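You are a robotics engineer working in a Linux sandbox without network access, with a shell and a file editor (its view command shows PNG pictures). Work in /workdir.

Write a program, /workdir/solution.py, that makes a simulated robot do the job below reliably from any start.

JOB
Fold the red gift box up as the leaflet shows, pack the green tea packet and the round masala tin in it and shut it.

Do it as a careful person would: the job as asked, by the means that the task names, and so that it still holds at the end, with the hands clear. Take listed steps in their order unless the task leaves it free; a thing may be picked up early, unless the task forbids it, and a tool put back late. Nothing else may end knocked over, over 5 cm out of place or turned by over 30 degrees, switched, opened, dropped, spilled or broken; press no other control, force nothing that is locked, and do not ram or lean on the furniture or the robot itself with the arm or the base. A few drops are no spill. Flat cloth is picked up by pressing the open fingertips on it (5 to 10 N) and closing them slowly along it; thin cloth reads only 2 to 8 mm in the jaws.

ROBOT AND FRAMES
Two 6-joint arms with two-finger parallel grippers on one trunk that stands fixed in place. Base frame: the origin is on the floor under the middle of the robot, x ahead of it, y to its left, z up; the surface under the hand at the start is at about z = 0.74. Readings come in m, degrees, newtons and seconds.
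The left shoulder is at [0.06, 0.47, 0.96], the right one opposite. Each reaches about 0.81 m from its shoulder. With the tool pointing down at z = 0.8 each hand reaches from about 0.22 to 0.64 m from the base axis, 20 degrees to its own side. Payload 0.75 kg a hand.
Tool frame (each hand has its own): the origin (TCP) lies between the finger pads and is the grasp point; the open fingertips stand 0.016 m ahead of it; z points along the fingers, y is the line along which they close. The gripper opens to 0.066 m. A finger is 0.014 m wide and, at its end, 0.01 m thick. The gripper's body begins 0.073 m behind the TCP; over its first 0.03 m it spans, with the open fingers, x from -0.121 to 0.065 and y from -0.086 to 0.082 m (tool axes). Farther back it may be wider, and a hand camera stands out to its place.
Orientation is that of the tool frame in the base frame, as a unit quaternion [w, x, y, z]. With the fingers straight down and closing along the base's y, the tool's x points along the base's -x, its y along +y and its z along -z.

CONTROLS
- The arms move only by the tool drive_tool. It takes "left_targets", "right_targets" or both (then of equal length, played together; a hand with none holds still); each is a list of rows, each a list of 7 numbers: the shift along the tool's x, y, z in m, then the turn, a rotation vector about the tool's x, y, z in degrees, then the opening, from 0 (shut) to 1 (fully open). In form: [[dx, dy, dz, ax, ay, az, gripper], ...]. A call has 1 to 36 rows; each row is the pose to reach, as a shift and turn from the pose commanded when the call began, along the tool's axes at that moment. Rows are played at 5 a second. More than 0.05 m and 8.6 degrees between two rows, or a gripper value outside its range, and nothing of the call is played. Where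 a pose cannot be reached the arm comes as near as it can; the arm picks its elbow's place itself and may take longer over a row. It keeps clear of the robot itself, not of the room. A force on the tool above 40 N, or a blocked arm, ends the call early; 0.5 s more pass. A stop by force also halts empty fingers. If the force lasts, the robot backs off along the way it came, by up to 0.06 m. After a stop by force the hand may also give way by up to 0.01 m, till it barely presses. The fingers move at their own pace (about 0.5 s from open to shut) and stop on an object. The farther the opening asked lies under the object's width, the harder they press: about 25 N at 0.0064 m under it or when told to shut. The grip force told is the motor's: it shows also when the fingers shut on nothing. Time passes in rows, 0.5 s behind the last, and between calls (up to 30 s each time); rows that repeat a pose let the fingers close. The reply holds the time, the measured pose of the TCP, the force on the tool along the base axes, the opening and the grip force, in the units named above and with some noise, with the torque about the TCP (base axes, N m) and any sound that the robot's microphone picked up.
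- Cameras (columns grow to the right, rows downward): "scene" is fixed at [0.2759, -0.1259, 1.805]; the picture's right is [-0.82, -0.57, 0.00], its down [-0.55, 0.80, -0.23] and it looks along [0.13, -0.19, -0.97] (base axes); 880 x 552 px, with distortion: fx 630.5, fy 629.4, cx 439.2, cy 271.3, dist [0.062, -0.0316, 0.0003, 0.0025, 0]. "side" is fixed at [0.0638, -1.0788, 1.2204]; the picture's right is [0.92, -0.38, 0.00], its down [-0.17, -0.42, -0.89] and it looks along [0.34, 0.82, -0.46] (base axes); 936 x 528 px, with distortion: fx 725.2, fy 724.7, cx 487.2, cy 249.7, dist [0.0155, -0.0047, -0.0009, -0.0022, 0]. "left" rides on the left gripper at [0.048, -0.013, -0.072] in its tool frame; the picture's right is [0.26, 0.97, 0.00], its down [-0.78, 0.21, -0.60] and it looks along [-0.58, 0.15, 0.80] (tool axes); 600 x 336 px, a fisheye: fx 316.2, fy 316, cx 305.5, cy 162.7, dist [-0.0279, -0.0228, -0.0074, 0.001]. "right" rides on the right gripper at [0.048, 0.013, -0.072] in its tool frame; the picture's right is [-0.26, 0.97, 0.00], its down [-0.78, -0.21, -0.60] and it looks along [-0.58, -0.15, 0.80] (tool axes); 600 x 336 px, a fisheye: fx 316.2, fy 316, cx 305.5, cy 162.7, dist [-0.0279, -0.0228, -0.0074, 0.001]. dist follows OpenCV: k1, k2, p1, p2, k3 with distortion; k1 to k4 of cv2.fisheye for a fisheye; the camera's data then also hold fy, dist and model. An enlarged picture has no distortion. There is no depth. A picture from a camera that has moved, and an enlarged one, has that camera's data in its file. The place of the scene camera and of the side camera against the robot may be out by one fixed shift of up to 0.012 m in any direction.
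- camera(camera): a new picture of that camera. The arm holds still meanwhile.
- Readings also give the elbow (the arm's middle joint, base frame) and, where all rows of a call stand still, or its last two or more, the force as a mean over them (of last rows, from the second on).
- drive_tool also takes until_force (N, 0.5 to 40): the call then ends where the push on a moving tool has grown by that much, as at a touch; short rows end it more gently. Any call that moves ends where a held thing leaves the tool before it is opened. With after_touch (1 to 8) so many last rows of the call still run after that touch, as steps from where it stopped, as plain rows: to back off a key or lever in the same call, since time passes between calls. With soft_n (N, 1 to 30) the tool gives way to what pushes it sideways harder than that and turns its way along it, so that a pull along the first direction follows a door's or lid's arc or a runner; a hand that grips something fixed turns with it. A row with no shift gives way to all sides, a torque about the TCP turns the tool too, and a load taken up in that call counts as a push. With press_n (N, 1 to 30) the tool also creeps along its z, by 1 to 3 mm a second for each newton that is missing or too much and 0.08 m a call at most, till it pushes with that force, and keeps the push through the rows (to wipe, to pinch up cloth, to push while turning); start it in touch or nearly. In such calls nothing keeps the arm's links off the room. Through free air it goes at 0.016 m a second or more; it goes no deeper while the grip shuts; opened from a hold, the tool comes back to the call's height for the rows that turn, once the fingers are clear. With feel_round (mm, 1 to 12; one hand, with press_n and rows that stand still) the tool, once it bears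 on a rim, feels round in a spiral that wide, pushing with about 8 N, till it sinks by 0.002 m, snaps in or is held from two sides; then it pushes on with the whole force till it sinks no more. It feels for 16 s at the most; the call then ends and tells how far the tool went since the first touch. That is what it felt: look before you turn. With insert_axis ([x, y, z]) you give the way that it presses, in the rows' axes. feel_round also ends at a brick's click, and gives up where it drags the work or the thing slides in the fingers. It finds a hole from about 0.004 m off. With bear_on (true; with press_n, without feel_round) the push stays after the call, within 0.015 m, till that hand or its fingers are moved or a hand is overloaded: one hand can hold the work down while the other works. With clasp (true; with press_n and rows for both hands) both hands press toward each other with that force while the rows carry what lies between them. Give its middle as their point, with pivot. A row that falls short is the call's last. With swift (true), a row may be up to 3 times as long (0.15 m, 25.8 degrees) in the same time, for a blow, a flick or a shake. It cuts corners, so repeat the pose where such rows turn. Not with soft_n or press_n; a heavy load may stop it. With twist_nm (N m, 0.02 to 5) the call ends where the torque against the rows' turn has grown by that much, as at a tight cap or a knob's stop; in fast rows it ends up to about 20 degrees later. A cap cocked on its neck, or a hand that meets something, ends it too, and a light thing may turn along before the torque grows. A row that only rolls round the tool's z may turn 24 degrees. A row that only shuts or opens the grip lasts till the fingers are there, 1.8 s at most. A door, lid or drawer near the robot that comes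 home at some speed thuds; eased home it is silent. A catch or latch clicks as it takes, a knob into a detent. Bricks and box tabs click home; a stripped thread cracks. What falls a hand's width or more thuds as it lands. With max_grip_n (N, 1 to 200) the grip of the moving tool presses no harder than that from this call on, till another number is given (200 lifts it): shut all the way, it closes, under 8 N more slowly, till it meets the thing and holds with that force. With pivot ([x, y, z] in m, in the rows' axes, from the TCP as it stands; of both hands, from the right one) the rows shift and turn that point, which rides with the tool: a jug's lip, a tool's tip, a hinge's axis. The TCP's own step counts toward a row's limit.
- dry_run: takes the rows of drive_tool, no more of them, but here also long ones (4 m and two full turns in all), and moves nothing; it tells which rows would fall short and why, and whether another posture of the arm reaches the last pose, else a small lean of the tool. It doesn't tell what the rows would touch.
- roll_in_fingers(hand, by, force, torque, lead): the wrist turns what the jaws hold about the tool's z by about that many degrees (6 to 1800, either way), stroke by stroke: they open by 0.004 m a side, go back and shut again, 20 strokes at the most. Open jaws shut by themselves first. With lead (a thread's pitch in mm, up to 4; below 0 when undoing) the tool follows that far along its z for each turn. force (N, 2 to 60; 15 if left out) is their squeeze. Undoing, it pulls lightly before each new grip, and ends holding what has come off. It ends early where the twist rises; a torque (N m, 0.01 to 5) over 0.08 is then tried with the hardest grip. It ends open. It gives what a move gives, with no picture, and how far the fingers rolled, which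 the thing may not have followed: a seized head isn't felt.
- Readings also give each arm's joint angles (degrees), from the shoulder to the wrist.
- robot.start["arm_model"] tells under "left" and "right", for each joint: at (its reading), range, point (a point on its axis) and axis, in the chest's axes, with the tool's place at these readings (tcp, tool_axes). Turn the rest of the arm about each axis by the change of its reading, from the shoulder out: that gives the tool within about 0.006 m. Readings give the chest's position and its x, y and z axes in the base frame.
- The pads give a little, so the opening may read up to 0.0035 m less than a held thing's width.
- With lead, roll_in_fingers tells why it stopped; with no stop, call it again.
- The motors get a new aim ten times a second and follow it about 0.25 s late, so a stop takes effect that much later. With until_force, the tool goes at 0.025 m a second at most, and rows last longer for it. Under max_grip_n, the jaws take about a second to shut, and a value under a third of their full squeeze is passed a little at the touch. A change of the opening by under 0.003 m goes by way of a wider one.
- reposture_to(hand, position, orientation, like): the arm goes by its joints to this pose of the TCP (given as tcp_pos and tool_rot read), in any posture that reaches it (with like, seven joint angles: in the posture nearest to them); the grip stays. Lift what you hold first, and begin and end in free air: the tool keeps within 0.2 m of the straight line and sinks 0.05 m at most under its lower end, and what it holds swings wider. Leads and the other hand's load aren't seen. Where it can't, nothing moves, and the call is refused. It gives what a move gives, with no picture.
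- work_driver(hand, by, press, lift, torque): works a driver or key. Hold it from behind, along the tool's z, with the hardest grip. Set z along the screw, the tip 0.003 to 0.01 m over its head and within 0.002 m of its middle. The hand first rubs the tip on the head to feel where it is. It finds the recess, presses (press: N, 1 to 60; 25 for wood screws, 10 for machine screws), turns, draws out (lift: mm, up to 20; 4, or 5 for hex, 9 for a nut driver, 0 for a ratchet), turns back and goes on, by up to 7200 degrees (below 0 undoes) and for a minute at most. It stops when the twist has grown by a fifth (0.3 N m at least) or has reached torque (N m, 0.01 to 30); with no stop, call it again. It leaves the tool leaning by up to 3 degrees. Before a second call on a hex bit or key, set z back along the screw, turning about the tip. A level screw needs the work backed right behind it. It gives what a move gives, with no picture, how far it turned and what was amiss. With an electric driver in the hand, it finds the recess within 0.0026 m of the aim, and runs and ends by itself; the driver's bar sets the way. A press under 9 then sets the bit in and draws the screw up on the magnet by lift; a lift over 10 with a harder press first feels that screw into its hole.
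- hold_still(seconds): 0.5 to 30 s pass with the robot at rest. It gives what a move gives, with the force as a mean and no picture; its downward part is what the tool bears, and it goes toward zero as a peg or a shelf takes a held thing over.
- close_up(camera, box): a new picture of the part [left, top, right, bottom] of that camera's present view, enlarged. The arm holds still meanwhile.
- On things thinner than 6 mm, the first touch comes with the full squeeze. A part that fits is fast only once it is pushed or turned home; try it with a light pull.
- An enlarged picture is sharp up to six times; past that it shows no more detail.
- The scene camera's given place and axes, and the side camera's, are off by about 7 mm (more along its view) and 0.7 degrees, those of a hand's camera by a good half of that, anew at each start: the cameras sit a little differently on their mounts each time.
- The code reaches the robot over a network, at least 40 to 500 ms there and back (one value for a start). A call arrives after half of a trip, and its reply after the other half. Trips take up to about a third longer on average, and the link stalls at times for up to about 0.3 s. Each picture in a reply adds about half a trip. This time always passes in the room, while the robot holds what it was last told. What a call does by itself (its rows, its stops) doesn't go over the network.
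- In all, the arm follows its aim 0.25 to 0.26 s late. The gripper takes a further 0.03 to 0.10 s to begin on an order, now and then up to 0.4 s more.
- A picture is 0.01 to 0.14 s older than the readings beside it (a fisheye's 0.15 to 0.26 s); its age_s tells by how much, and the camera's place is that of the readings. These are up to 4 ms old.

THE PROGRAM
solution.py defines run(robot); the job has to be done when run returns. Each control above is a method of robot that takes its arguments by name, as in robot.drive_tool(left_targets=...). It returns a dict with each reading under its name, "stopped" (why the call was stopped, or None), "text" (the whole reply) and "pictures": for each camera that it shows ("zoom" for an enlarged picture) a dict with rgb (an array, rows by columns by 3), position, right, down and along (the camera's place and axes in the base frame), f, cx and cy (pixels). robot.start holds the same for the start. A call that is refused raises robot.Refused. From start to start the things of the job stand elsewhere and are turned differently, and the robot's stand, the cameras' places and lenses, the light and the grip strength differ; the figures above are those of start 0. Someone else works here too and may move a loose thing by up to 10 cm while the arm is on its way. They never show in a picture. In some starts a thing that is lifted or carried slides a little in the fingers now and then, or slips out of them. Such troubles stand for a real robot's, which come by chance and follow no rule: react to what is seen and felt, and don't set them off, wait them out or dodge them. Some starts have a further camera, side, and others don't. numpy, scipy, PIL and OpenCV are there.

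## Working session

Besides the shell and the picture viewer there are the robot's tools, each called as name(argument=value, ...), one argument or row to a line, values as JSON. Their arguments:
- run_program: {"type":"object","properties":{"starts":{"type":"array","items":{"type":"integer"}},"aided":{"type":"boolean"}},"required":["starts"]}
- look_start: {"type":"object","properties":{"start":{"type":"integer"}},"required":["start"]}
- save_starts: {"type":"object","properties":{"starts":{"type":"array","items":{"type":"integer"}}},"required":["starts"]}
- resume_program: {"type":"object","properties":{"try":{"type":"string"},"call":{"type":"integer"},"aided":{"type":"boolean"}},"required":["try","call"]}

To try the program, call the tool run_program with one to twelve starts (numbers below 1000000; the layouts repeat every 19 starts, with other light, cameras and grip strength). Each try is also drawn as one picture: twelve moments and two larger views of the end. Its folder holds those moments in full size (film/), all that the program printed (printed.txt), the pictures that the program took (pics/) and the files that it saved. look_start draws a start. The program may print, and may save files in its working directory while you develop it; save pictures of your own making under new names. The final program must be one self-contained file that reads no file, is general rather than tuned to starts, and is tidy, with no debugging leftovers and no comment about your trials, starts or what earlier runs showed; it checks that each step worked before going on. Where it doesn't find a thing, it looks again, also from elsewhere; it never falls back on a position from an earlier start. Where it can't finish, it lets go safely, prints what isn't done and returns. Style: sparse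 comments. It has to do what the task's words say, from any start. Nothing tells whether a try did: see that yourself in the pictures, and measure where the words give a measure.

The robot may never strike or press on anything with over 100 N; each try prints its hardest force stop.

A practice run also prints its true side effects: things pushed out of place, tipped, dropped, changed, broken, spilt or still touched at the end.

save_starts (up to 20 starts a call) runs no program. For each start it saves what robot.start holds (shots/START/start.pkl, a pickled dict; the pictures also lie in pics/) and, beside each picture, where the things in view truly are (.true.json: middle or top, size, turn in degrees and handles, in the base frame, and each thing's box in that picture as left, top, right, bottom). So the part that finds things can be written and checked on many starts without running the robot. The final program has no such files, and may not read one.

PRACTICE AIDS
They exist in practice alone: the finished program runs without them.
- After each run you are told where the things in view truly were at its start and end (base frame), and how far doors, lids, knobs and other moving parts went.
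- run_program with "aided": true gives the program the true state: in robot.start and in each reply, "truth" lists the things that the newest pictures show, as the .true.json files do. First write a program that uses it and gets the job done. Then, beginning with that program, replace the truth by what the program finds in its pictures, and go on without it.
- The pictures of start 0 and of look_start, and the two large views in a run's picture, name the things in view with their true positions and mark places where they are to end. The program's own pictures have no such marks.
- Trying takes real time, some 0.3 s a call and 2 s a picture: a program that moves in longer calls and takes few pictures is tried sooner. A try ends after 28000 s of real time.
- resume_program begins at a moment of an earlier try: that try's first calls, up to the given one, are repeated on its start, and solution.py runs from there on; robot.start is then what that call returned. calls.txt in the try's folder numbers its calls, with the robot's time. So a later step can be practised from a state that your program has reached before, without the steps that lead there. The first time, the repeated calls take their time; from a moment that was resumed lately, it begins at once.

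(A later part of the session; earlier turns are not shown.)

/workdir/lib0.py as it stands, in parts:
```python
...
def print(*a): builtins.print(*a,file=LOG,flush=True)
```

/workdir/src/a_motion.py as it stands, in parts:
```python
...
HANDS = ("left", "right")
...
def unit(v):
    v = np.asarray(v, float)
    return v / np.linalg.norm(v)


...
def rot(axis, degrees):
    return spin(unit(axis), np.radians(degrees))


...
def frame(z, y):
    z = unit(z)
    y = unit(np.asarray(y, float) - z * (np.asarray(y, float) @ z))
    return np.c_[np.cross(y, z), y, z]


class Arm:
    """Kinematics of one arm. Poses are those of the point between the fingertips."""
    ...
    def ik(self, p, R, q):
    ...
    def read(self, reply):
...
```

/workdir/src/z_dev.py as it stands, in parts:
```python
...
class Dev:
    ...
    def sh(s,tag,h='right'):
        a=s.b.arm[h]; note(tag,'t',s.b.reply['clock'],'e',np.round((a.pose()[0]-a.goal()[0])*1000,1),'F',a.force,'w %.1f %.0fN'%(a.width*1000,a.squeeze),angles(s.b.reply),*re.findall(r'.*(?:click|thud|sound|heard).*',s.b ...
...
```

View /workdir/v/m.png

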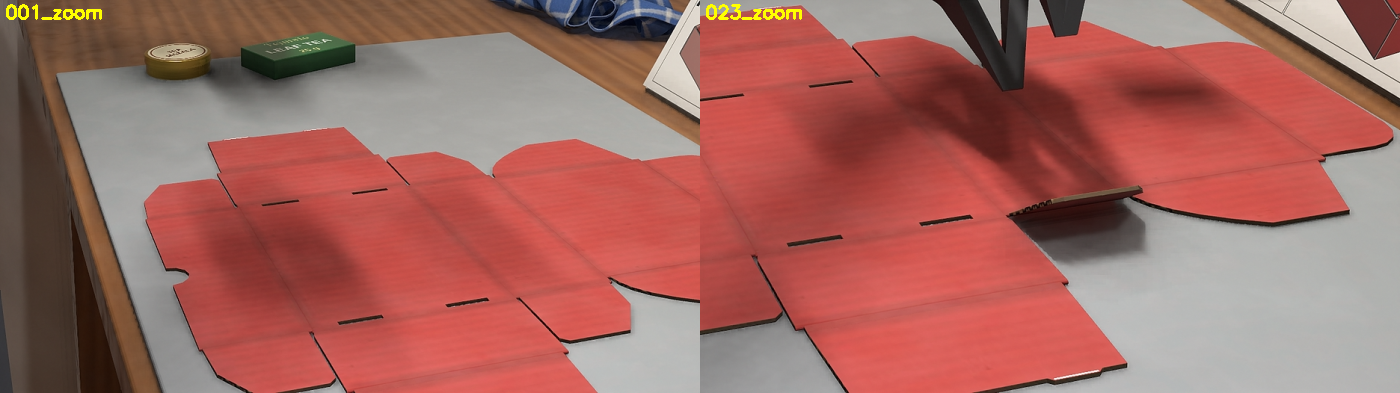

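```bash
cd /workdir && ls && cat src/a_motion.py && cat src/z_dev.py && cat mk.sh lg.sh
```

```text
an1.py
an2.py
an3.py
e1.py
e10.py
e11.py
e12.py
e13.py
e2.py
e3.py
e4.py
e5.py
e6.py
e7.py
e8.py
e9.py
fits.pkl
kin.py
lg.sh
lib0.py
log.txt
mk.sh
montage.py
pics
rect.py
runs
shots
solution.py
src
start0
v
vis.py
import re

import cv2
import numpy as np
from scipy.ndimage import map_coordinates
from scipy.optimize import least_squares
from scipy.spatial.transform import Rotation as Rot

X, Y, Z = np.eye(3)
DOWN = np.diag([-1.0, 1.0, -1.0])
HANDS = ("left", "right")
JOINTS = [0, 1, 3, 4, 5, 6]
TIP = 0.016
OPEN = 0.066
STIFF = np.array([50.0, 280.0, 240.0, 30.0, 40.0, 12.0])
PLAY = np.radians([0.28, 0.55, 0.5, 0.15, 0.2, 0.33])


class Trouble(Exception):
    pass


def unit(v):
    v = np.asarray(v, float)
    return v / np.linalg.norm(v)


def spin(axis, angle):
    x, y, z = axis
    K = np.array([[0, -z, y], [z, 0, -x], [-y, x, 0]])
    return np.eye(3) + np.sin(angle) * K + (1 - np.cos(angle)) * K @ K


def rot(axis, degrees):
    return spin(unit(axis), np.radians(degrees))


def exp(v):
    n = np.linalg.norm(v)
    return spin(np.asarray(v) / n, n) if n > 1e-12 else np.eye(3)


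def log(R):
    v = np.array([R[2, 1] - R[1, 2], R[0, 2] - R[2, 0], R[1, 0] - R[0, 1]]) / 2
    s, c = np.linalg.norm(v), (np.trace(R) - 1) / 2
    if c < -0.9:
        return Rot.from_matrix(R).as_rotvec()
    return v * (np.arctan2(s, c) / s) if s > 1e-12 else v


def frame(z, y):
    z = unit(z)
    y = unit(np.asarray(y, float) - z * (np.asarray(y, float) @ z))
    return np.c_[np.cross(y, z), y, z]


class Arm:
    """Kinematics of one arm. Poses are those of the point between the fingertips."""

    def __init__(self, start, hand):
        m = start["arm_model"][hand]
        C, o = np.array(start["chest axes"]).T, np.array(start["chest position"])
        self.hand = hand
        self.q0 = np.radians(m["at"])[JOINTS]
        self.limits = np.radians(m["range"])[JOINTS] + np.radians([1.0, -1.0])
        self.points = np.array(m["point"])[JOINTS] @ C.T + o
        self.axes = np.array([unit(C @ a) for a in np.array(m["axis"])[JOINTS]])
        self.R0 = Rot.from_matrix(C @ np.array(m["tool_axes"]).T).as_matrix()
        self.p0 = C @ np.array(m["tcp"]) + o + TIP * self.R0[:, 2]
        self.offset = np.zeros(6)
        self.bias = np.zeros(6)
        self.read(start)
        self.sync()
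        self.grip = self.width

    def links(self, q):
        R, t, P, A = np.eye(3), np.zeros(3), [], []
        for point, axis, angle in zip(self.points, self.axes, q - self.q0):
            P.append(R @ point + t)
            A.append(R @ axis)
            S = spin(axis, angle)
            t = t + R @ (point - S @ point)
            R = R @ S
        return R @ self.p0 + t, R @ self.R0, np.array(P), np.array(A)

    def fk(self, q):
        return self.links(q)[:2]

    def ik(self, p, R, q):
        for _ in range(40):
            a, A, P, axes = self.links(q)
            e = np.r_[p - a, 0.2 * log(R @ A.T)]
            miss = np.linalg.norm(e)
            if miss < 2e-5:
                break
            J = np.c_[np.cross(axes, a - P), 0.2 * axes].T
            d = np.linalg.solve(J.T @ J + 1e-5 * np.eye(6), J.T @ e)
            q = np.clip(q + d * min(1, 0.4 / (np.abs(d).max() + 1e-12)), *self.limits.T)
        return q, miss

    def read(self, reply):
        h = self.hand
        w, x, y, z = reply[h + "_tool_rot"]
        R = Rot.from_quat([x, y, z, w]).as_matrix()
        self.told = (np.array(reply[h + "_tcp_pos"]) + TIP * R[:, 2], R)
        q = np.radians(reply[h + "_joint angles"])[JOINTS]
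        fine, miss = self.ik(*self.told, q)
        self.q = fine if miss < 1e-3 and np.abs(fine - q).max() < 0.02 else q
        self.width = reply[h + "_grip_width"]
        self.squeeze = reply[h + "_grip_force"]
        self.force = np.array(reply[h + "_ft_force"])

    def sync(self, cmd=None):
        self.cmd = cmd or self.told
        self.aim = self.q + self.offset
        self.way = np.zeros(6)
        self.push = np.zeros(3)

    def pose(self):
        return self.fk(self.q + self.offset)

    def goal(self):
        return self.fk(self.aim)

    def plan(self, points, step, turn):
        """Joint rows along straight lines through (place, orientation, opening, push) points."""
        (p0, R0), g0, f0, q, rows = self.goal(), self.grip, self.push, self.aim, []
        for point in points:
            p, R, g, f = (*point, None, None, None)[:4]
            f = f0 if f is None else np.asarray(f, float)
            p = p0 if p is None else np.asarray(p, float)
            R = R0 if R is None else R
            g = g0 if g is None else g
            r = log(R0.T @ R)
            n = int(np.ceil(max(np.linalg.norm(p - p0) / step, np.degrees(np.linalg.norm(r)) / turn, 1) - 1e-3))
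            for t in np.arange(1, n + 1) / n:
                q, miss = self.ik(p0 + (p - p0) * t, R0 @ exp(r * t), q)
                if miss > 0.002:
                    raise Trouble("the %s hand can't reach %s" % (self.hand, np.round(p0 + (p - p0) * t, 3)))
                rows.append((q, g0 + (g - g0) * t, f0 + (f - f0) * t))
            p0, R0, g0, f0 = p, R, g, f
        return rows

    def lead(self, q):
        """The command that brings the joints to q against their friction."""
        self.way = np.clip(self.way + (q - self.aim) / np.radians(0.04), -1, 1)
        self.aim = q
        p, _, P, axes = self.links(q)
        give = np.cross(axes, p - P) @ self.push / STIFF
        return self.fk(q - self.offset + self.bias + PLAY * self.way + give)


class Body:
    def __init__(self, robot):
        self.robot = robot
        self.arm = {h: Arm(robot.start, h) for h in HANDS}
        self.reply = robot.start

    def move(self, step=0.035, turn=6.5, limit=None, **points):
        return self.play({h: self.arm[h].plan(p, step, turn) for h, p in points.items()}, limit)

    def play(self, rows, limit=None):
        n, i = max(map(len, rows.values())), 0
        while i < n:
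            args, last = {h + "_targets": [] for h in rows}, {}
            base = {h: self.arm[h].cmd for h in rows}
            for _ in range(min(36, n - i)):
                wide = False
                for h in rows:
                    arm, (p0, R0) = self.arm[h], base[h]
                    q, arm.grip, arm.push = rows[h][min(i, len(rows[h]) - 1)]
                    p, R = arm.cmd = arm.lead(q)
                    shift = R0.T @ (p - TIP * R[:, 2] - p0 + TIP * R0[:, 2])
                    angle = np.degrees(log(R0.T @ R))
                    wide |= np.linalg.norm(angle) > 150
                    args[h + "_targets"].append([*map(float, shift), *map(float, angle), float(np.clip(arm.grip / OPEN, 0, 1))])
                i += 1
                if wide:
                    break
            if limit:
                args["max_grip_n"] = limit
            self.take(self.robot.drive_tool(**args))
            text = self.reply["text"]
            short = [h for h in rows if h + " hand out of reach" in text]
            if self.reply["stopped"] or short:
                note("  HALT", self.reply["stopped"], re.findall(r".* out of reach.*", text))
                for h in rows if self.reply["stopped"] else short:
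                    self.arm[h].sync()
                return False
        return True

    def take(self, reply):
        self.reply = reply
        for arm in self.arm.values():
            arm.read(reply)

    def settle(self, *hands, tol=0.0008, tries=3):
        """Work the last millimetres off; only for hands that are in free air."""
        for _ in range(tries):
            rows = {}
            for h in hands:
                arm = self.arm[h]
                (p, R), (a, A) = arm.pose(), arm.goal()
                if np.linalg.norm(p - a) < tol and np.linalg.norm(log(R @ A.T)) < tol / 0.15:
                    continue
                e = arm.aim - arm.q - arm.offset
                big = np.abs(e) > np.radians(0.03)
                onward = big & (e * arm.way > 0) & (np.abs(arm.way) > 0.9)
                arm.bias = np.clip(arm.bias + np.where(onward, e, 0), -0.03, 0.03)
                arm.way = np.where(big, np.sign(e), arm.way)
                rows[h] = [(arm.aim, arm.grip, arm.push)]
            if not rows:
                break
            self.play(rows)
import time, pickle
np.set_printoptions(precision=4,suppress=True,linewidth=200)
LOG=open('log.txt','a')
def note(*a): print(*a,file=LOG,flush=True)
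def show(b,h,tag=''):
    a=b.arm[h]; (p,R),(g,G)=a.pose(),a.goal()
    note(tag,h[0],'t',b.reply.get('clock'),'p',p,'e',np.round((p-g)*1000,1),np.round(np.degrees(log(R@G.T)),1),'F',a.force,'w %.1f %.0fN'%(a.width*1000,a.squeeze),*re.findall(r'.*(?:click|thud|sound|heard).*',b.reply['text']))
def angles(r):
    T={t['name'].replace('red gift box','').strip():t for t in r['truth']}
    s=' '.join(''.join(w[0] for w in n.split())+'=%.0f'%t['now'] for n,t in sorted(T.items()) if 'now' in t and abs(t['now'])>0.5)
    if '' in T: s+=' box %s yaw %s tilt %s'%(T['']['centre'],T['']['yaw'],T['']['tilt'])
    return s
def thing(r,n): return [t for t in r['truth'] if t['name']==n][0]
def boxframe(r):
    t=thing(r,'red gift box'); return np.array(t['centre'])-[0,0,0.001],rot(Z,t['yaw'])
CAMS={}
def zoom(robot,cam,p,half):
    if cam not in CAMS: CAMS[cam]=robot.start['pictures'][cam] if cam in robot.start.get('pictures',{}) else robot.camera(camera=cam)['pictures'][cam]
    c=CAMS[cam]
    d=np.array(p)-c['position']; z=d@c['along']; u=c['cx']+c['f']*(d@c['right'])/z; v=c['cy']+c['f']*(d@c['down'])/z
    H,W=c['rgb'].shape[:2]; a=min(half*c['f']/z,W/2); b=a*H/W
    u=np.clip(u,a,W-a); v=np.clip(v,b,H-b)
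    return robot.close_up(camera=cam,box=[int(u-a),int(v-b),int(u+a),int(v+b)])
class Dev:
    def __init__(s,robot):
        s.robot=robot; s.b=Body(robot); s.r=s.b.arm['right']; s.l=s.b.arm['left']
        s.r.offset=np.radians([-0.1,-0.4,0.2,1.2,-0.7,-2.3]); s.l.offset=np.radians([0.1,1.2,-1.2,-1.9,1.6,-2.0]); s.r.sync(); s.l.sync()
        s.T={}; s.upd(robot.start)
    def upd(s,r=None):
        r=r or s.b.reply
        for t in r['truth']: s.T[t['name'].replace('red gift box','').strip()]=t
        if any(t['name']=='red gift box' for t in r['truth']): s.c,s.B=boxframe(r)
    def ang(s,n): return s.T[n]['now']
    def W(s,x,y,z): return s.c+s.B@np.array([x,y,z])/1000
    def look(s,tag,at=(0,0,40),half=0.2,cam='side'):
        r=zoom(s.robot,cam,s.W(*at),half); s.upd(r); note(tag,angles(r))
    def sh(s,tag,h='right'):
        a=s.b.arm[h]; note(tag,'t',s.b.reply['clock'],'e',np.round((a.pose()[0]-a.goal()[0])*1000,1),'F',a.force,'w %.1f %.0fN'%(a.width*1000,a.squeeze),angles(s.b.reply),*re.findall(r'.*(?:click|thud|sound|heard).*',s.b.reply['text']))
    def pin(s,p,way,g=0.0,tilt=40,N=14,h='left'):
        way=unit(way); z=way*np.sin(np.radians(tilt))-Z*np.cos(np.radians(tilt)); R=frame(z,np.cross(Z,way)); a=s.b.arm[h]
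        p=p+Z*0.007*np.sin(np.radians(tilt))
        s.b.move(**{h:[(p+0.1*Z-0.03*way,R,g,0*Z),(p+0.025*Z,R)]}); f0=a.force[2]
        for k in range(12):
            s.b.move(**{h:[(p+(0.012-0.004*k)*Z,R)]},step=0.005)
            e=(a.pose()[0]-a.goal()[0])[2]
            if a.force[2]>N: break
        s.sh('pin k=%d'%k,h)
    def unpin(s,h='left',back=0.1):
        p,R=s.b.arm[h].goal(); s.b.move(**{h:[(p+0.03*Z,R,None,0*Z)]},step=0.015); s.b.move(**{h:[(p+0.08*Z-back*R[:,2],R)]})
def sind(a): return np.sin(np.radians(a))
def cosd(a): return np.cos(np.radians(a))
def aimed(z,x):
    z=unit(z); return frame(z,np.cross(z,x))
def p1(d,o,u,xdir,L,phi0,phi1,N=24,P=8,h='right'):
    b=d.b; a=b.arm[h]; ax=np.cross(u,Z); R0=aimed(-Z,xdir); R0=frame(-Z,u*np.sign(R0[:,1]@u))
    dd=min(9,(66-L*cosd(phi0))/2+1)
    def at(lam,w,N,g=None,up=0):
        S=rot(ax,lam)
        return (o+(-u*(dd+10)+S@u*(w/2+10)+up*Z)/1000,S@R0,(w if g is None else g)/1000,-N*Z)
    flat=phi0<4
    lam=-2.3 if flat else 2
    b.move(**{h:[at(lam,66,0,up=70),at(lam,66,0,up=15)]},step=0.025,limit=200)
    b.move(**{h:[at(lam,66,0,up=2),at(lam,66,N/3,up=1),at(lam,66,N,up=1),at(lam,66,N,up=1)]},step=0.004); out=[]
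    T=lambda: np.dot(b.reply[h+'_wrist_torque'],ax)
    if flat:
        out.append('%.2f'%T())
        while lam<1 and T()>0.55:
            lam+=0.25; b.move(**{h:[at(lam,66,N,up=1)]}); out.append('%.2f'%T())
        gap=66-L-dd; dd-=gap-1
        w=66-gap+1
    else: w=L*cosd(phi0)+dd
    b.move(**{h:[at(lam,w,N,w-9,up=1)]*5},limit=P); d.sh('closed %s'%out,h)
    dd=a.width*1000+.5-L*cosd(phi0) if not flat else dd
    E=lambda f: np.array([dd+10+L*cosd(f),L*sind(f)-1])
    s=E(phi0)@[-sind(lam),cosd(lam)]; rows=[]
    for f in np.linspace(phi0,phi1,int((phi1-phi0)/5)+2)[1:]:
        e=E(f); n=np.linalg.norm(e); lam=np.degrees(np.arctan2(e[1],e[0])-np.arcsin(s/n)); w=np.sqrt(n*n-s*s)-10
        rows.append(at(lam,w,N*.7,max(w-10,0)))
    b.move(**{h:rows}); d.sh('lean %.0f w %.0f'%(lam,w),h)
    b.move(**{h:[at(lam,w,5),at(lam,(w+66)/2,5),at(lam,66,5),at(lam,66,0,up=5),at(lam,66,0,up=10)]},limit=200)
    p,R=a.goal(); b.move(**{h:[(p-0.04*R[:,2],R)]},step=0.02); d.sh('away',h); d.upd()
cat src/[a-y]_*.py src/z_dev.py $1 > solution.py
R=$(ls -d runs/* | tail -1); date; cut -c1-${1:-170} $R/log.txt; tail -n 8 $R/printed.txt
```

```bash
cd /workdir && cat e13.py 2>/dev/null || cat src/e13.py; cat vis.py; ls runs | tail -30
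```

```text
def run(robot):
    d=Dev(robot); b=d.b; a=d.r; ear='right back ear'
    d.look('0')
    for phi1 in (45,70):
        p1(d,d.W(83.3,79+2.5,2),d.B[:,0],-d.B[:,1],52,d.ang(ear),phi1,N=24 if d.ang(ear)<4 else 14)
        if d.ang(ear)>24: break
    d.look('ear',(100,80,20),.15)
    B=d.B; H=d.W(83.3,56+2.5,1); x=B[:,0]
    def hold(phi,eps,g,back=0,gam=40,N=0):
        t=B@[0,cosd(phi),sind(phi)]; n=B@[0,-sind(phi),cosd(phi)]; e=cosd(eps)*x+sind(eps)*n
        z=-(cosd(gam)*e+sind(gam)*t)
        return (H+(33*t+28*e-back*z)/1000,aimed(z,-t),g/1000,-N*Z)
    e0=d.ang(ear)
    def entry(back,g):
        p,R,g,N=hold(0,55,g,back); q=hold(0,e0+8,g)[0]-hold(0,55,g)[0]
        return p+q,R,g,N
    b.move(right=[entry(70,44),entry(35,44)]); b.move(right=[entry(0,44)],step=.01); d.sh('entry'); d.look('entry',(100,80,20),.15)
    b.move(right=[hold(0,e0+8+(47-e0)*t,44*(1-t))[:1]+(None,.044*(1-t)) for t in (.25,.5,.75,1,1,1)]); d.sh('shut')
    for ph,ep in ((15,52),(30,45),(60,25),(80,5),(95,-5),(115,-9),(130,-12)):
        b.move(right=[hold(ph,ep,0,N=1)],turn=5); d.sh('%d %d'%(ph,ep))
        if ph in (60,130): d.look('',(50,50,60),.3)
    b.take(robot.hold_still(seconds=4))
    b.move(right=[hold(115,-9,0),hold(95,-5,0),hold(78,0,0),hold(78,0,20),hold(78,0,40),hold(78,0,40,back=50)]); d.sh('free'); d.look('end',(50,50,60),.3)
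import numpy as np, cv2
from scipy.spatial.transform import Rotation as Rot
from scipy.ndimage import map_coordinates
HALF=[(0,-103.5),(5,-105),(8.7,-108.5),(10,-113.5),(83.3,-113.5),(83.3,-112),(111,-110.5),(135.2,-96),(135.2,-62),(132,-58),(100,-58),None,(100,-56),(143.9,-56),(143.9,-53.5),(205.3,-50.5),(205.3,-42),None,(205.3,-20),(205.3,20),None,(205.3,42),
 (205.3,50.5),(143.9,53.5),(143.9,56),(100,56),None,(100,58),(132,58),(135.2,62),(135.2,96),(111,110.5),(86,112),None,(86,117),(95,121.5),(102,127),(116.7,143.5),(127.5,162),(127.5,200.5),(79,219),None,(73.5,226),(73.5,255),(72,263),(67.5,270),(60,274.3),(52,275.5),(0,275.5)]
def outline(step=3,half=None):
    half=half or HALF; P=[];N=[]
    for a,b in zip(half,half[1:]):
        if a is None or b is None: continue
        a=np.array(a,float); b=np.array(b,float); L=np.linalg.norm(b-a)
        if L<4 or (56<=abs(a[1])<=58 and a[1]==b[1] and max(a[0],b[0])>99 and min(a[0],b[0])<=100): continue
        n=max(1,int(L/step))
        for t in (np.arange(n)+.5)/n: P.append(a+(b-a)*t); N.append([(b-a)[1]/L,-(b-a)[0]/L])
    P=np.array(P);N=np.array(N); P=np.r_[P,P*[-1,1]]; N=np.r_[N,N*[-1,1]]
    return np.c_[P,np.zeros(len(P))]/1000,np.c_[N,np.zeros(len(P))]
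def cam_pose(c): return np.array(c['position'],float),Rot.from_matrix(np.c_[c['right'],c['down'],c['along']]).as_matrix()
def project(c,Q):
    x,y,z=Q[...,0],Q[...,1],Q[...,2]; m=c.get('model'); d=c.get('dist')
    if m=='fisheye':
        r=np.hypot(x,y)+1e-12; t=np.minimum(np.arctan2(r,z),1.25); t2=t*t
        k=t*(1+t2*(d[0]+t2*(d[1]+t2*(d[2]+t2*d[3]))))/r*np.where(t<1.25,1,9); a,b=x*k,y*k
    else:
        z=np.maximum(z,1e-3); a,b=x/z,y/z
        if d is not None:
            r=np.minimum(a*a+b*b,1.2); k=1+r*(d[0]+r*(d[1]+r*d[4])); a,b=a*k+2*d[2]*a*b+d[3]*(r+2*a*a),b*k+d[2]*(r+2*b*b)+2*d[3]*a*b
    return np.stack([c['cx']+c['f']*a,c['cy']+c.get('fy',c['f'])*b],-1)
def redness(rgb):
    f=cv2.GaussianBlur(rgb.astype(np.float32),(0,0),0.7)
    return (f[...,0]-f[...,1])/(f[...,0]+15),f
def fit_flat(c,P,N,pose=None,ranges=(45,30,20,12,7,4,3,3),dbg=None):
    """P,N: outline in base frame. returns camera pose"""
    p,R=pose or cam_pose(c); red,f=redness(c['rgb']); H,W=red.shape
    val=f.max(-1); rg=f[...,0]-f[...,1]
    isred=((red>0.36)&(np.abs(f[...,1]-f[...,2])<0.14*f[...,0])&(val>45)).astype(np.float32)
    grey=((red<0.2)&(val>0.3*np.percentile(val,90))).astype(np.float32)
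    for rng in ranges:
        def uv(d): return project(c,(P-p-d[:3])@(Rot.from_rotvec(d[3:]).as_matrix()@R))
        u=uv(np.zeros(6)); n=project(c,(P+N*0.001-p)@R)-u; t=project(c,(P+np.cross([0,0,1],N)*0.001-p)@R)-u
        m=np.c_[t[:,1],-t[:,0]]; m/=np.linalg.norm(m,axis=1)[:,None]+1e-9; sc=(m*n).sum(1); m*=np.sign(sc)[:,None]; sc=np.abs(sc)
        s=np.arange(-rng,rng+.1,.5); G=u[:,None]+m[:,None]*s[None,:,None]
        S=lambda im,o: map_coordinates(im,[G[...,1]+m[:,1:]*o,G[...,0]+m[:,:1]*o],order=1,cval=0)
        out=(2+3*sc)[:,None]
        sc_=(S(rg,-.8)-S(rg,.8))*S(isred,-2.5)*S(isred,-4)*S(grey,out)*S(grey,out+2)
        sc_=sc_*np.exp(-.5*(s/(rng*.8))**2)
        k=sc_.argmax(1); ok=(sc_.max(1)>6)&(k>0)&(k<len(s)-1); e=s[k]
        J=np.stack([((uv(np.eye(6)[i]*1e-4)-u)*m).sum(1)/1e-4 for i in range(6)],1)
        d=np.zeros(6); pr=np.diag([1/0.02**2]*3+[1/0.15**2]*3)
        for it in range(8):
            r=e-J@d; w=ok/(1+(r/max(rng*.25,.6))**2)**2*(4/max(rng,4))**2
            A=J.T@(J*w[:,None])+pr; d=np.linalg.solve(A,J.T@(w*e))
        p=p+d[:3]; R=Rot.from_rotvec(d[3:]).as_matrix()@R
    r=e-J@d; good=ok&(np.abs(r)<1.5)
    if dbg is not None:
        im=cv2.resize(c['rgb'][...,::-1],None,fx=2,fy=2)
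        for q,g in zip(project(c,(P-p)@R),good):
            if abs(q).max()<2000: cv2.circle(im,tuple((q*2+.5).astype(int)),1,(0,255,0) if g else (255,0,0),-1)
        dbg.append(im)
    return p,R,dict(n=good.sum(),rms=np.sqrt(np.mean(r[good]**2)) if good.any() else 9,cov=np.linalg.inv(A),res=np.where(good,r/sc,np.nan))
002_start4
003_start14
004_start16
005_start16
006_start16
006_start2
007_start16
008_start16
009_start16
010_start16
011_start16
012_start16
013_start16
014_start16
015_start16
016_start16
017_start16
018_start16
019_start16
020_start16
021_start16
```

```bash
cd /workdir && cat e7.py e9.py e12.py e10.py; cat runs/021_start16/log.txt | cut -c1-220; ls shots/16 shots/16/pics
```

```text
def run(robot):
    b=Body(robot); c,B=boxframe(robot.start); a=b.arm['right']
    a.offset=np.radians([-0.1,-0.4,0.2,1.2,-0.7,-2.3])
    O=np.zeros(3)
    def look(tag,s=0.08):
        r=zoom(robot,'side',c+B@[.045,-.08,.03],s); note(tag,angles(r)); return r
    def sh(tag): note(tag,'t',b.reply['clock'],'e',np.round((a.pose()[0]-a.goal()[0])*1000,1),'F',a.force,'T',b.reply['right_wrist_torque'],'w %.1f %.0fN'%(a.width*1000,a.squeeze),angles(b.reply))
    look('0')
    L=57.5
    def stage(phi0,phi1,N,P):
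        c,B=boxframe(b.reply)
        o=c+B@[.045,-.056+.0025,.002]; u=-B[:,1]; ax=np.cross(u,Z)
        d=min(5,(66-L*np.cos(np.radians(phi0)))/2)
        def at(lam,w,N,g=None,up=0):
            S=rot(ax,lam)
            return (o+(-u*(d+10)+S@u*(w/2+10)+up*Z)/1000,frame(S@-Z,S@u*sg),(w if g is None else g)/1000,-N*Z)
        sg=np.sign((rot(Z,90)@DOWN)[:,1]@u)
        lam=-2.5 if phi0<3 else 2
        b.move(right=[at(lam,66,0,up=50),at(lam,66,0,up=15)],step=0.02,limit=200)
        b.move(right=[at(lam,66,0,up=1),at(lam,66,N/3),at(lam,66,N),at(lam,66,N)],step=0.004); sh('down')
        if phi0<3:
            while lam<1 and np.dot(b.reply['right_wrist_torque'],ax)>0.55:
                lam+=0.2; b.move(right=[at(lam,66,N)])
        if phi0<3: d=3
        w=L*np.cos(np.radians(phi0))+d+(2 if phi0<3 else 0)
        b.move(right=[at(lam,w,N,w-8)]*5,limit=P); sh('closed')
        w=a.width*1000+1
        E=lambda f: np.array([d+10+L*np.cos(np.radians(f)),L*np.sin(np.radians(f))-1])
        s=E(phi0)@[-np.sin(np.radians(lam)),np.cos(np.radians(lam))]
        rows=[]
        for f in np.linspace(phi0,phi1,int((phi1-phi0)/5)+2)[1:]:
            e=E(f); n=np.linalg.norm(e); lam=np.degrees(np.arctan2(e[1],e[0])-np.arcsin(s/n)); w=np.sqrt(n*n-s*s)-10
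            rows.append(at(lam,w,N*.8,max(w-10,0)))
        b.move(right=rows); sh('lean %.0f w %.0f'%(lam,w)); look('top')
        b.move(right=[at(lam,w,5),at(lam,(w+66)/2,5),at(lam,66,5),at(lam,66,0,up=5),at(lam,66,0,up=10)],limit=200); sh('open')
        p,R=a.goal(); b.move(right=[(p-0.04*R[:,2],R)],step=0.01); sh('away')
        return thing(b.reply,'red gift box front wall')['now']
    f=stage(0,25,24,8)
    if f<3: return
    f=stage(f,55,15,8)
    f=stage(f,90,15,8)
    look('end')
def run(robot):
    b=Body(robot); a=b.arm['right']
    a.offset=np.radians([-0.1,-0.4,0.2,1.2,-0.7,-2.3]); a.sync()
    c,B=boxframe(robot.start)
    def look(tag,s=0.1):
        r=zoom(robot,'side',c+B@[.045,-.03,.05],s); note(tag,angles(r)); return r
    def sh(tag): note(tag,'t',b.reply['clock'],'e',np.round((a.pose()[0]-a.goal()[0])*1000,1),'F',a.force,'T',b.reply['right_wrist_torque'],'w %.1f %.0fN'%(a.width*1000,a.squeeze),angles(b.reply))
    o=c+B@[.04,-.056+.0025,.001]; u=-B[:,1]; ax=np.cross(u,Z); sg=np.sign((rot(Z,90)@DOWN)[:,1]@u)
    def tool(x,z,lam,g,N=0):
        return (o+(u*x+Z*z)/1000,rot(ax,lam)@frame(-Z,u*sg),g/1000,-N*Z)
    def push(r,phi,lam,w,g=None,N=2):
        f,l=np.radians([phi,lam])
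        return tool(r*np.cos(f)+np.sin(f)-w/2*np.cos(l),r*np.sin(f)-np.cos(f)-w/2*np.sin(l),lam,w if g is None else g,N)
    b.move(right=[tool(-40,110,30,60),tool(15,80,0,60),tool(20,25,0,50),tool(24,22,0,36)],step=0.02,limit=200); sh('down')
    b.move(right=[tool(24-24*t,22+16*np.sin(t*np.pi/2),0,36*(1-t),2) for t in np.linspace(0,1,8)[1:]]+[tool(0,38,0,0,3)]*2); sh('shut'); look('shut')
    for f in (110,125,140):
        b.move(right=[push(38,g,g-90,2,0,3) for g in (f-10,f-5,f)]); sh(f)
    look('140')
    b.move(right=[push(38,140,50,15),push(38,140,35,28),push(38,140,15,34),push(38,140,0,36)]); sh('upright'); look('upright')
    for f in (150,160,168,174):
        b.move(right=[push(38,f-4,0,36),push(38,f,0,36,N=4)]); sh(f)
    look('flat')
    b.move(right=[push(40,f,0,40,N=0) for f in range(165,70,-10)]); sh('back')
    b.move(right=[tool(-5,90,0,50)]); look('away')
    b.take(robot.hold_still(seconds=10)); sh('later')
def run(robot):
    d=Dev(robot); b=d.b; a=d.r
    def setup():
        d.upd(); o=d.W(40,-56+2.5,1); u=-d.B[:,1]; ax=np.cross(u,Z); sg=np.sign((rot(Z,90)@DOWN)[:,1]@u)
        def tool(x,z,lam,g,N=0):
            return (o+(u*x+Z*z)/1000,rot(ax,lam)@frame(-Z,u*sg),g/1000,-N*Z)
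        def push(r,phi,lam,w,g=None,N=2):
            f,l=np.radians([phi,lam])
            return tool(r*np.cos(f)+np.sin(f)-w/2*np.cos(l),r*np.sin(f)-np.cos(f)-w/2*np.sin(l),lam,w if g is None else g,N)
        return tool,push
    tool,push=setup()
    for ang,hold in ((120,0),(120,0),(120,5),(120,30),(120,60),(136,30)):
        tool,push=setup()
        b.move(right=[tool(12-12*t,30+8*np.sin(t*np.pi/2),0,36*(1-t),2) for t in np.linspace(0,1,6)]+[tool(0,38,0,0,3)]*2,limit=15)
        b.move(right=[push(38,g,g-90,2,0,3) for g in np.linspace(95,ang,8)]); d.sh('bent')
        for k in range(0,hold,30): b.take(robot.hold_still(seconds=min(hold,30)))
        b.move(right=[push(38,g,g-90,2,0,3) for g in np.linspace(ang-5,90,8)]+[tool(12*t,38-8*t,0,45*t) for t in (.25,.5,.75,1,1)]); d.sh('free %d %d'%(ang,hold))
def run(robot):
    d=Dev(robot); b=d.b; a=d.r
    p,R=a.goal()
    b.move(right=[(p+.05*Z,rot(Z,30)@DOWN),(p+.05*Z,rot(Z,-90)@DOWN)])
    d.pin(d.W(-55,28,2),d.B[:,0]+0.3*X); d.look('pinned')
    o=d.W(55,-56+2,1); u=-d.B[:,1]; ax=np.cross(u,Z); sg=np.sign((rot(Z,-90)@DOWN)[:,1]@u)
    def tool(x,z,lam,g,N=0):
        return (o+(u*x+Z*z)/1000,rot(ax,lam)@frame(-Z,u*sg),g/1000,-N*Z)
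    def push(r,phi,lam,w,g=None,N=2):
        f,l=np.radians([phi,lam])
        return tool(r*np.cos(f)+np.sin(f)-w/2*np.cos(l),r*np.sin(f)-np.cos(f)-w/2*np.sin(l),lam,w if g is None else g,N)
    b.move(right=[tool(10,90,0,50),tool(10,42,0,50)],step=0.02)
    b.move(right=[push(42,f,0,40,N=0) for f in range(80,141,10)]); d.sh(140)
    for f in (155,168,176,182):
        b.move(right=[push(42,f-5,0,40,N=0),push(42,f,0,40,N=0 if f<180 else 4)]); d.sh(f)
    d.look('flat',(0,-20,20),.15)
    b.move(right=[push(42,f,0,40,N=0) for f in range(170,60,-10)]); d.sh('rest')
    def pull(r,phi,w):
        f=np.radians(phi)
        return tool(r*np.cos(f)-np.sin(f)+w/2,r*np.sin(f)+np.cos(f),0,w)
    for e in (45,5):
        b.move(right=[pull(42,f,40) for f in range(95,e-1,-10)]); d.sh('back %d'%e)
        b.move(right=[pull(42,f,40) for f in range(e,96,10)]); d.sh('rest')
    b.move(right=[tool(10,90,0,50)]); d.look('end')
0  box [0.384, -0.132, 0.747] yaw -90.0 tilt 0
closed ['1.22', '0.88', '0.83', '0.85', '0.07'] t 11.1 e [-0. -1.  1.] F [ 2.5  1.1 20. ] w 58.5 5N  box [0.384, -0.138, 0.747] yaw -90.0 tilt 0
lean 35 w 51 t 14.3 e [ 2.6 -2.7 -0.2] F [ -8.9 -10.5  24.4] w 53.5 6N rbe=44 box [0.387, -0.134, 0.747] yaw -91.0 tilt 0
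away t 17.1 e [-2.6  0.3 -6.2] F [-4.4 -5.3 -1.2] w 65.9 0N rbe=18 box [0.386, -0.134, 0.747] yaw -91.0 tilt 0
closed [] t 23.4 e [0.2 0.1 0.2] F [-0.8 -0.8 16.7] w 57.2 8N rbe=18 box [0.386, -0.134, 0.747] yaw -91.0 tilt 0
lean 41 w 49 t 26.6 e [2.  0.3 0.6] F [-6.9 -8.1 17.4] w 48.1 6N rbe=69 box [0.386, -0.133, 0.747] yaw -91.0 tilt 0
away t 29.4 e [-0.6  2.8 -3.5] F [-9.  -8.9  1.8] w 66.0 0N rbe=32 box [0.385, -0.132, 0.747] yaw -91.0 tilt 0
ear rbe=32 box [0.385, -0.132, 0.747] yaw -91.0 tilt 0
shots/16:
pics
start.pkl

shots/16/pics:
000_left.json
000_left.png
000_left.true.json
000_right.json
000_right.png
000_right.true.json
000_scene.json
000_scene.png
000_scene.true.json
000_side.json
000_side.png
000_side.true.json
```

View /workdir/start0/pics/000_scene.png

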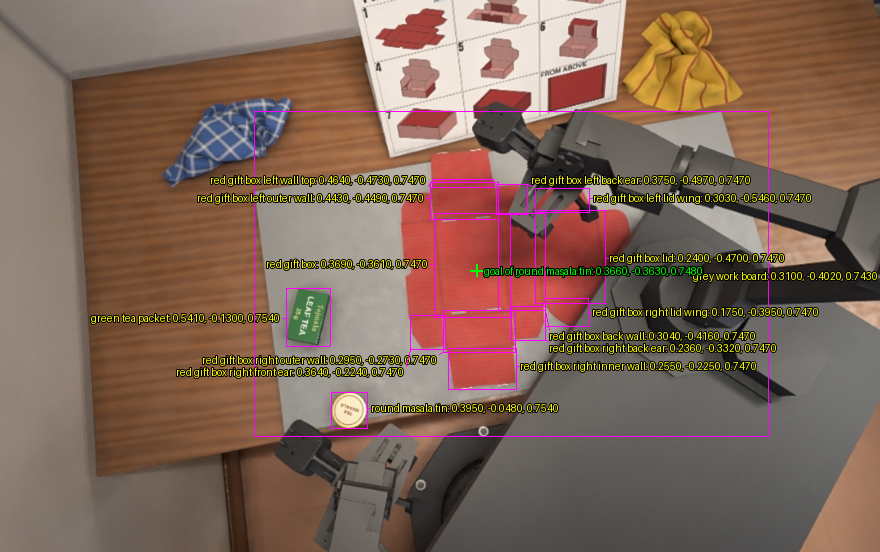

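```bash
cd /workdir && cat > loc.py <<'EOF'
import pickle,sys
exec(open('/workdir/src/a_motion.py').read())
def sind(a): return np.sin(np.radians(a))
def cosd(a): return np.cos(np.radians(a))
def aimed(z,x):
    z=unit(z); return frame(z,np.cross(z,x))
np.set_printoptions(precision=3,suppress=True,linewidth=200)
def load(n): return pickle.load(open(f'/workdir/shots/{n}/start.pkl','rb'))
def seed(a,p,R):
    best=None
    for roll in (-2,0,2):
        q=a.q0.copy(); sh=a.points[1]; 
        q[0]=np.arctan2(p[1]-sh[1],p[0]-sh[0])*(1 if a.axes[0][2]>0 else -1); q[1:]=np.radians([10,90,0,70,np.degrees(roll)])
        q,m=a.ik(p,R,q)
        if m<1e-3 and (best is None or abs(q[3])<abs(best[3])): best=q
    return best
def chain(a,pts):
    q=seed(a,*pts[0][:2]); out=[]
    if q is None: return None
    for p,R,*_ in pts:
        q,m=a.ik(p,R,q); out.append(np.r_[np.degrees(q),m*1000])
    return np.array(out)
EOF
cat > t1.py <<'EOF'
exec(open('loc.py').read())
S=load(16); a=Arm(S,'right'); print(np.degrees(a.q0),a.axes[0],a.points[:2])
c=np.array([.385,-.132,.746]); B=rot(Z,-91)
for end in (1,-1):
  H=c+B@[.0833,.056*end,.001]; x=B[:,0]
  def hold(phi,eps,back=0,gam=30):
    t=B@[0,end*cosd(phi),sind(phi)]; n=B@[0,-end*sind(phi),cosd(phi)]; e=cosd(eps)*x+sind(eps)*n
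    z=-(cosd(gam)*e+sind(gam)*t)
    return (H+(33*t+28*e-back*z)/1000,aimed(z,-t))
  P=[hold(0,55,50),hold(0,55)]+[hold(p,e) for p,e in ((15,52),(30,45),(60,25),(80,5),(95,-5),(115,-15),(135,-25))]
  print(chain(a,P).round(0))
  for p,R in P:
    C=np.array([[x_,y_,z_] for x_ in(-.121,.065) for y_ in (-.03,.03) for z_ in (-.089,-.119)]+[[x_,y_,z_] for x_ in(-.03,.03) for y_ in (-.086,.086) for z_ in (-.089,-.119)])
    print(int(((p+C@R.T)[:,2].min()-.746)*1000),end=' ')
  print()
EOF
python3 t1.py; tail -3 runs/021_start16/calls.txt | cut -c1-200
```

```text
[51.53 14.83 81.76 -0.01 84.71 51.28] [0. 0. 1.] [[ 0.06  -0.47   0.912]
 [ 0.06  -0.47   0.96 ]]
[[  11.   55.   60.   36.   93.   -5.    0.]
 [  14.   55.   67.   38.   86.   -7.    0.]
 [  14.   44.   85.   40.   68.  -21.    0.]
 [  13.   37.   99.   50.   54.  -43.    0.]
 [   9.   35.  115.   80.   51. -105.    0.]
 [   6.   40.  111.   79.   61. -135.    0.]
 [   6.   40.  111.   78.   61. -152.    0.]
 [   7.   37.  115.   80.   57. -174.    6.]
 [  10.   33.  121.   86.   49. -174.   91.]]
55 20 45 47 32 18 20 23 18 
[[  48.    6.  163.    6.  -34. -127.    0.]
 [  47.   20.  155.    4.  -40. -126.    0.]
 [  36.   14.  150.  -36.  -24.  -90.    0.]
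 [  26.   16.  144.  -78.  -30.  -46.    0.]
 [  13.   27.  136.  -95.  -51.  -13.    0.]
 [   9.   32.  138.  -85.  -58.    0.    0.]
 [   9.   32.  138.  -84.  -58.   17.    0.]
 [  10.   30.  135.  -89.  -55.   46.    0.]
 [  11.   30.  130. -100.  -53.   80.    0.]]
55 20 45 47 32 18 20 23 18 
16 28.2 s drive_tool
17 29.4 s drive_tool
18 29.5 s close_up
```

```bash
cd /workdir && cat > t2.py <<'EOF'
exec(open('loc.py').read())
S=load(16); A={h:Arm(S,h) for h in HANDS}
def path(c,B,end,side,gam=30):
  H=c+B@[.0833*side,.056*end,.001]; x=B[:,0]*side
  def hold(phi,eps,back=0):
    t=B@[0,end*cosd(phi),sind(phi)]; n=B@[0,-end*sind(phi),cosd(phi)]; e=cosd(eps)*x+sind(eps)*n
    z=-(cosd(gam)*e+sind(gam)*t)
    return (H+(33*t+28*e-back*z)/1000,aimed(z,-t))
  return [hold(0,55,40),hold(0,55)]+[hold(p,e) for p,e in ((15,52),(30,45),(45,35),(60,25),(80,5),(95,-5),(115,-12),(134,-18))]
for cx,cy in ((.33,-.05),(.33,-.15),(.40,-.05),(.40,-.15),(.37,-.36),(.38,-.25)):
 for end in (1,-1):
  s=''
  for yaw in range(-180,180,15):
    k=''
    for h in HANDS:
      for side in (1,-1):
        r=chain(A[h],path(np.array([cx,cy,.746]),rot(Z,yaw),end,side))
        if r is not None and r[:,6].max()<1 and np.abs(np.diff(r[:,[3,5]],axis=0)).max()<60: k+=h[0]+('+' if side>0 else '-')
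    if k: s+=' %d:%s'%(yaw,k)
  print(cx,cy,end,s)
EOF
time python3 t2.py
```

```text
0.33 -0.05 1  -180:r+ -165:r+ 0:l- 60:l+ 105:r- 120:r-
0.33 -0.05 -1  -180:l+ -120:l- -75:r+ -60:r+ 0:r- 15:r-
0.33 -0.15 1  -180:r+ -60:l- -30:l- 75:l+ 90:r- 105:l+r- 165:r+
0.33 -0.15 -1  -105:l- -90:r+ -75:l-r+ -15:r- 0:r- 120:l+ 150:l+
0.4 -0.05 1  -180:r+ 90:r- 105:r-
0.4 -0.05 -1  -90:r+ -75:r+ 0:r-
0.4 -0.15 1  -180:r+ 90:r- 105:r- 165:r+
0.4 -0.15 -1  -90:r+ -75:r+ -15:r- 0:r-
0.37 -0.36 1 
0.37 -0.36 -1 
0.38 -0.25 1  -45:l- 75:r- 90:l+r- 165:r+
0.38 -0.25 -1  -105:r+ -90:l-r+ -15:r- 135:l+
real	2m28.280s
user	2m17.352s
sys	0m0.255s
```

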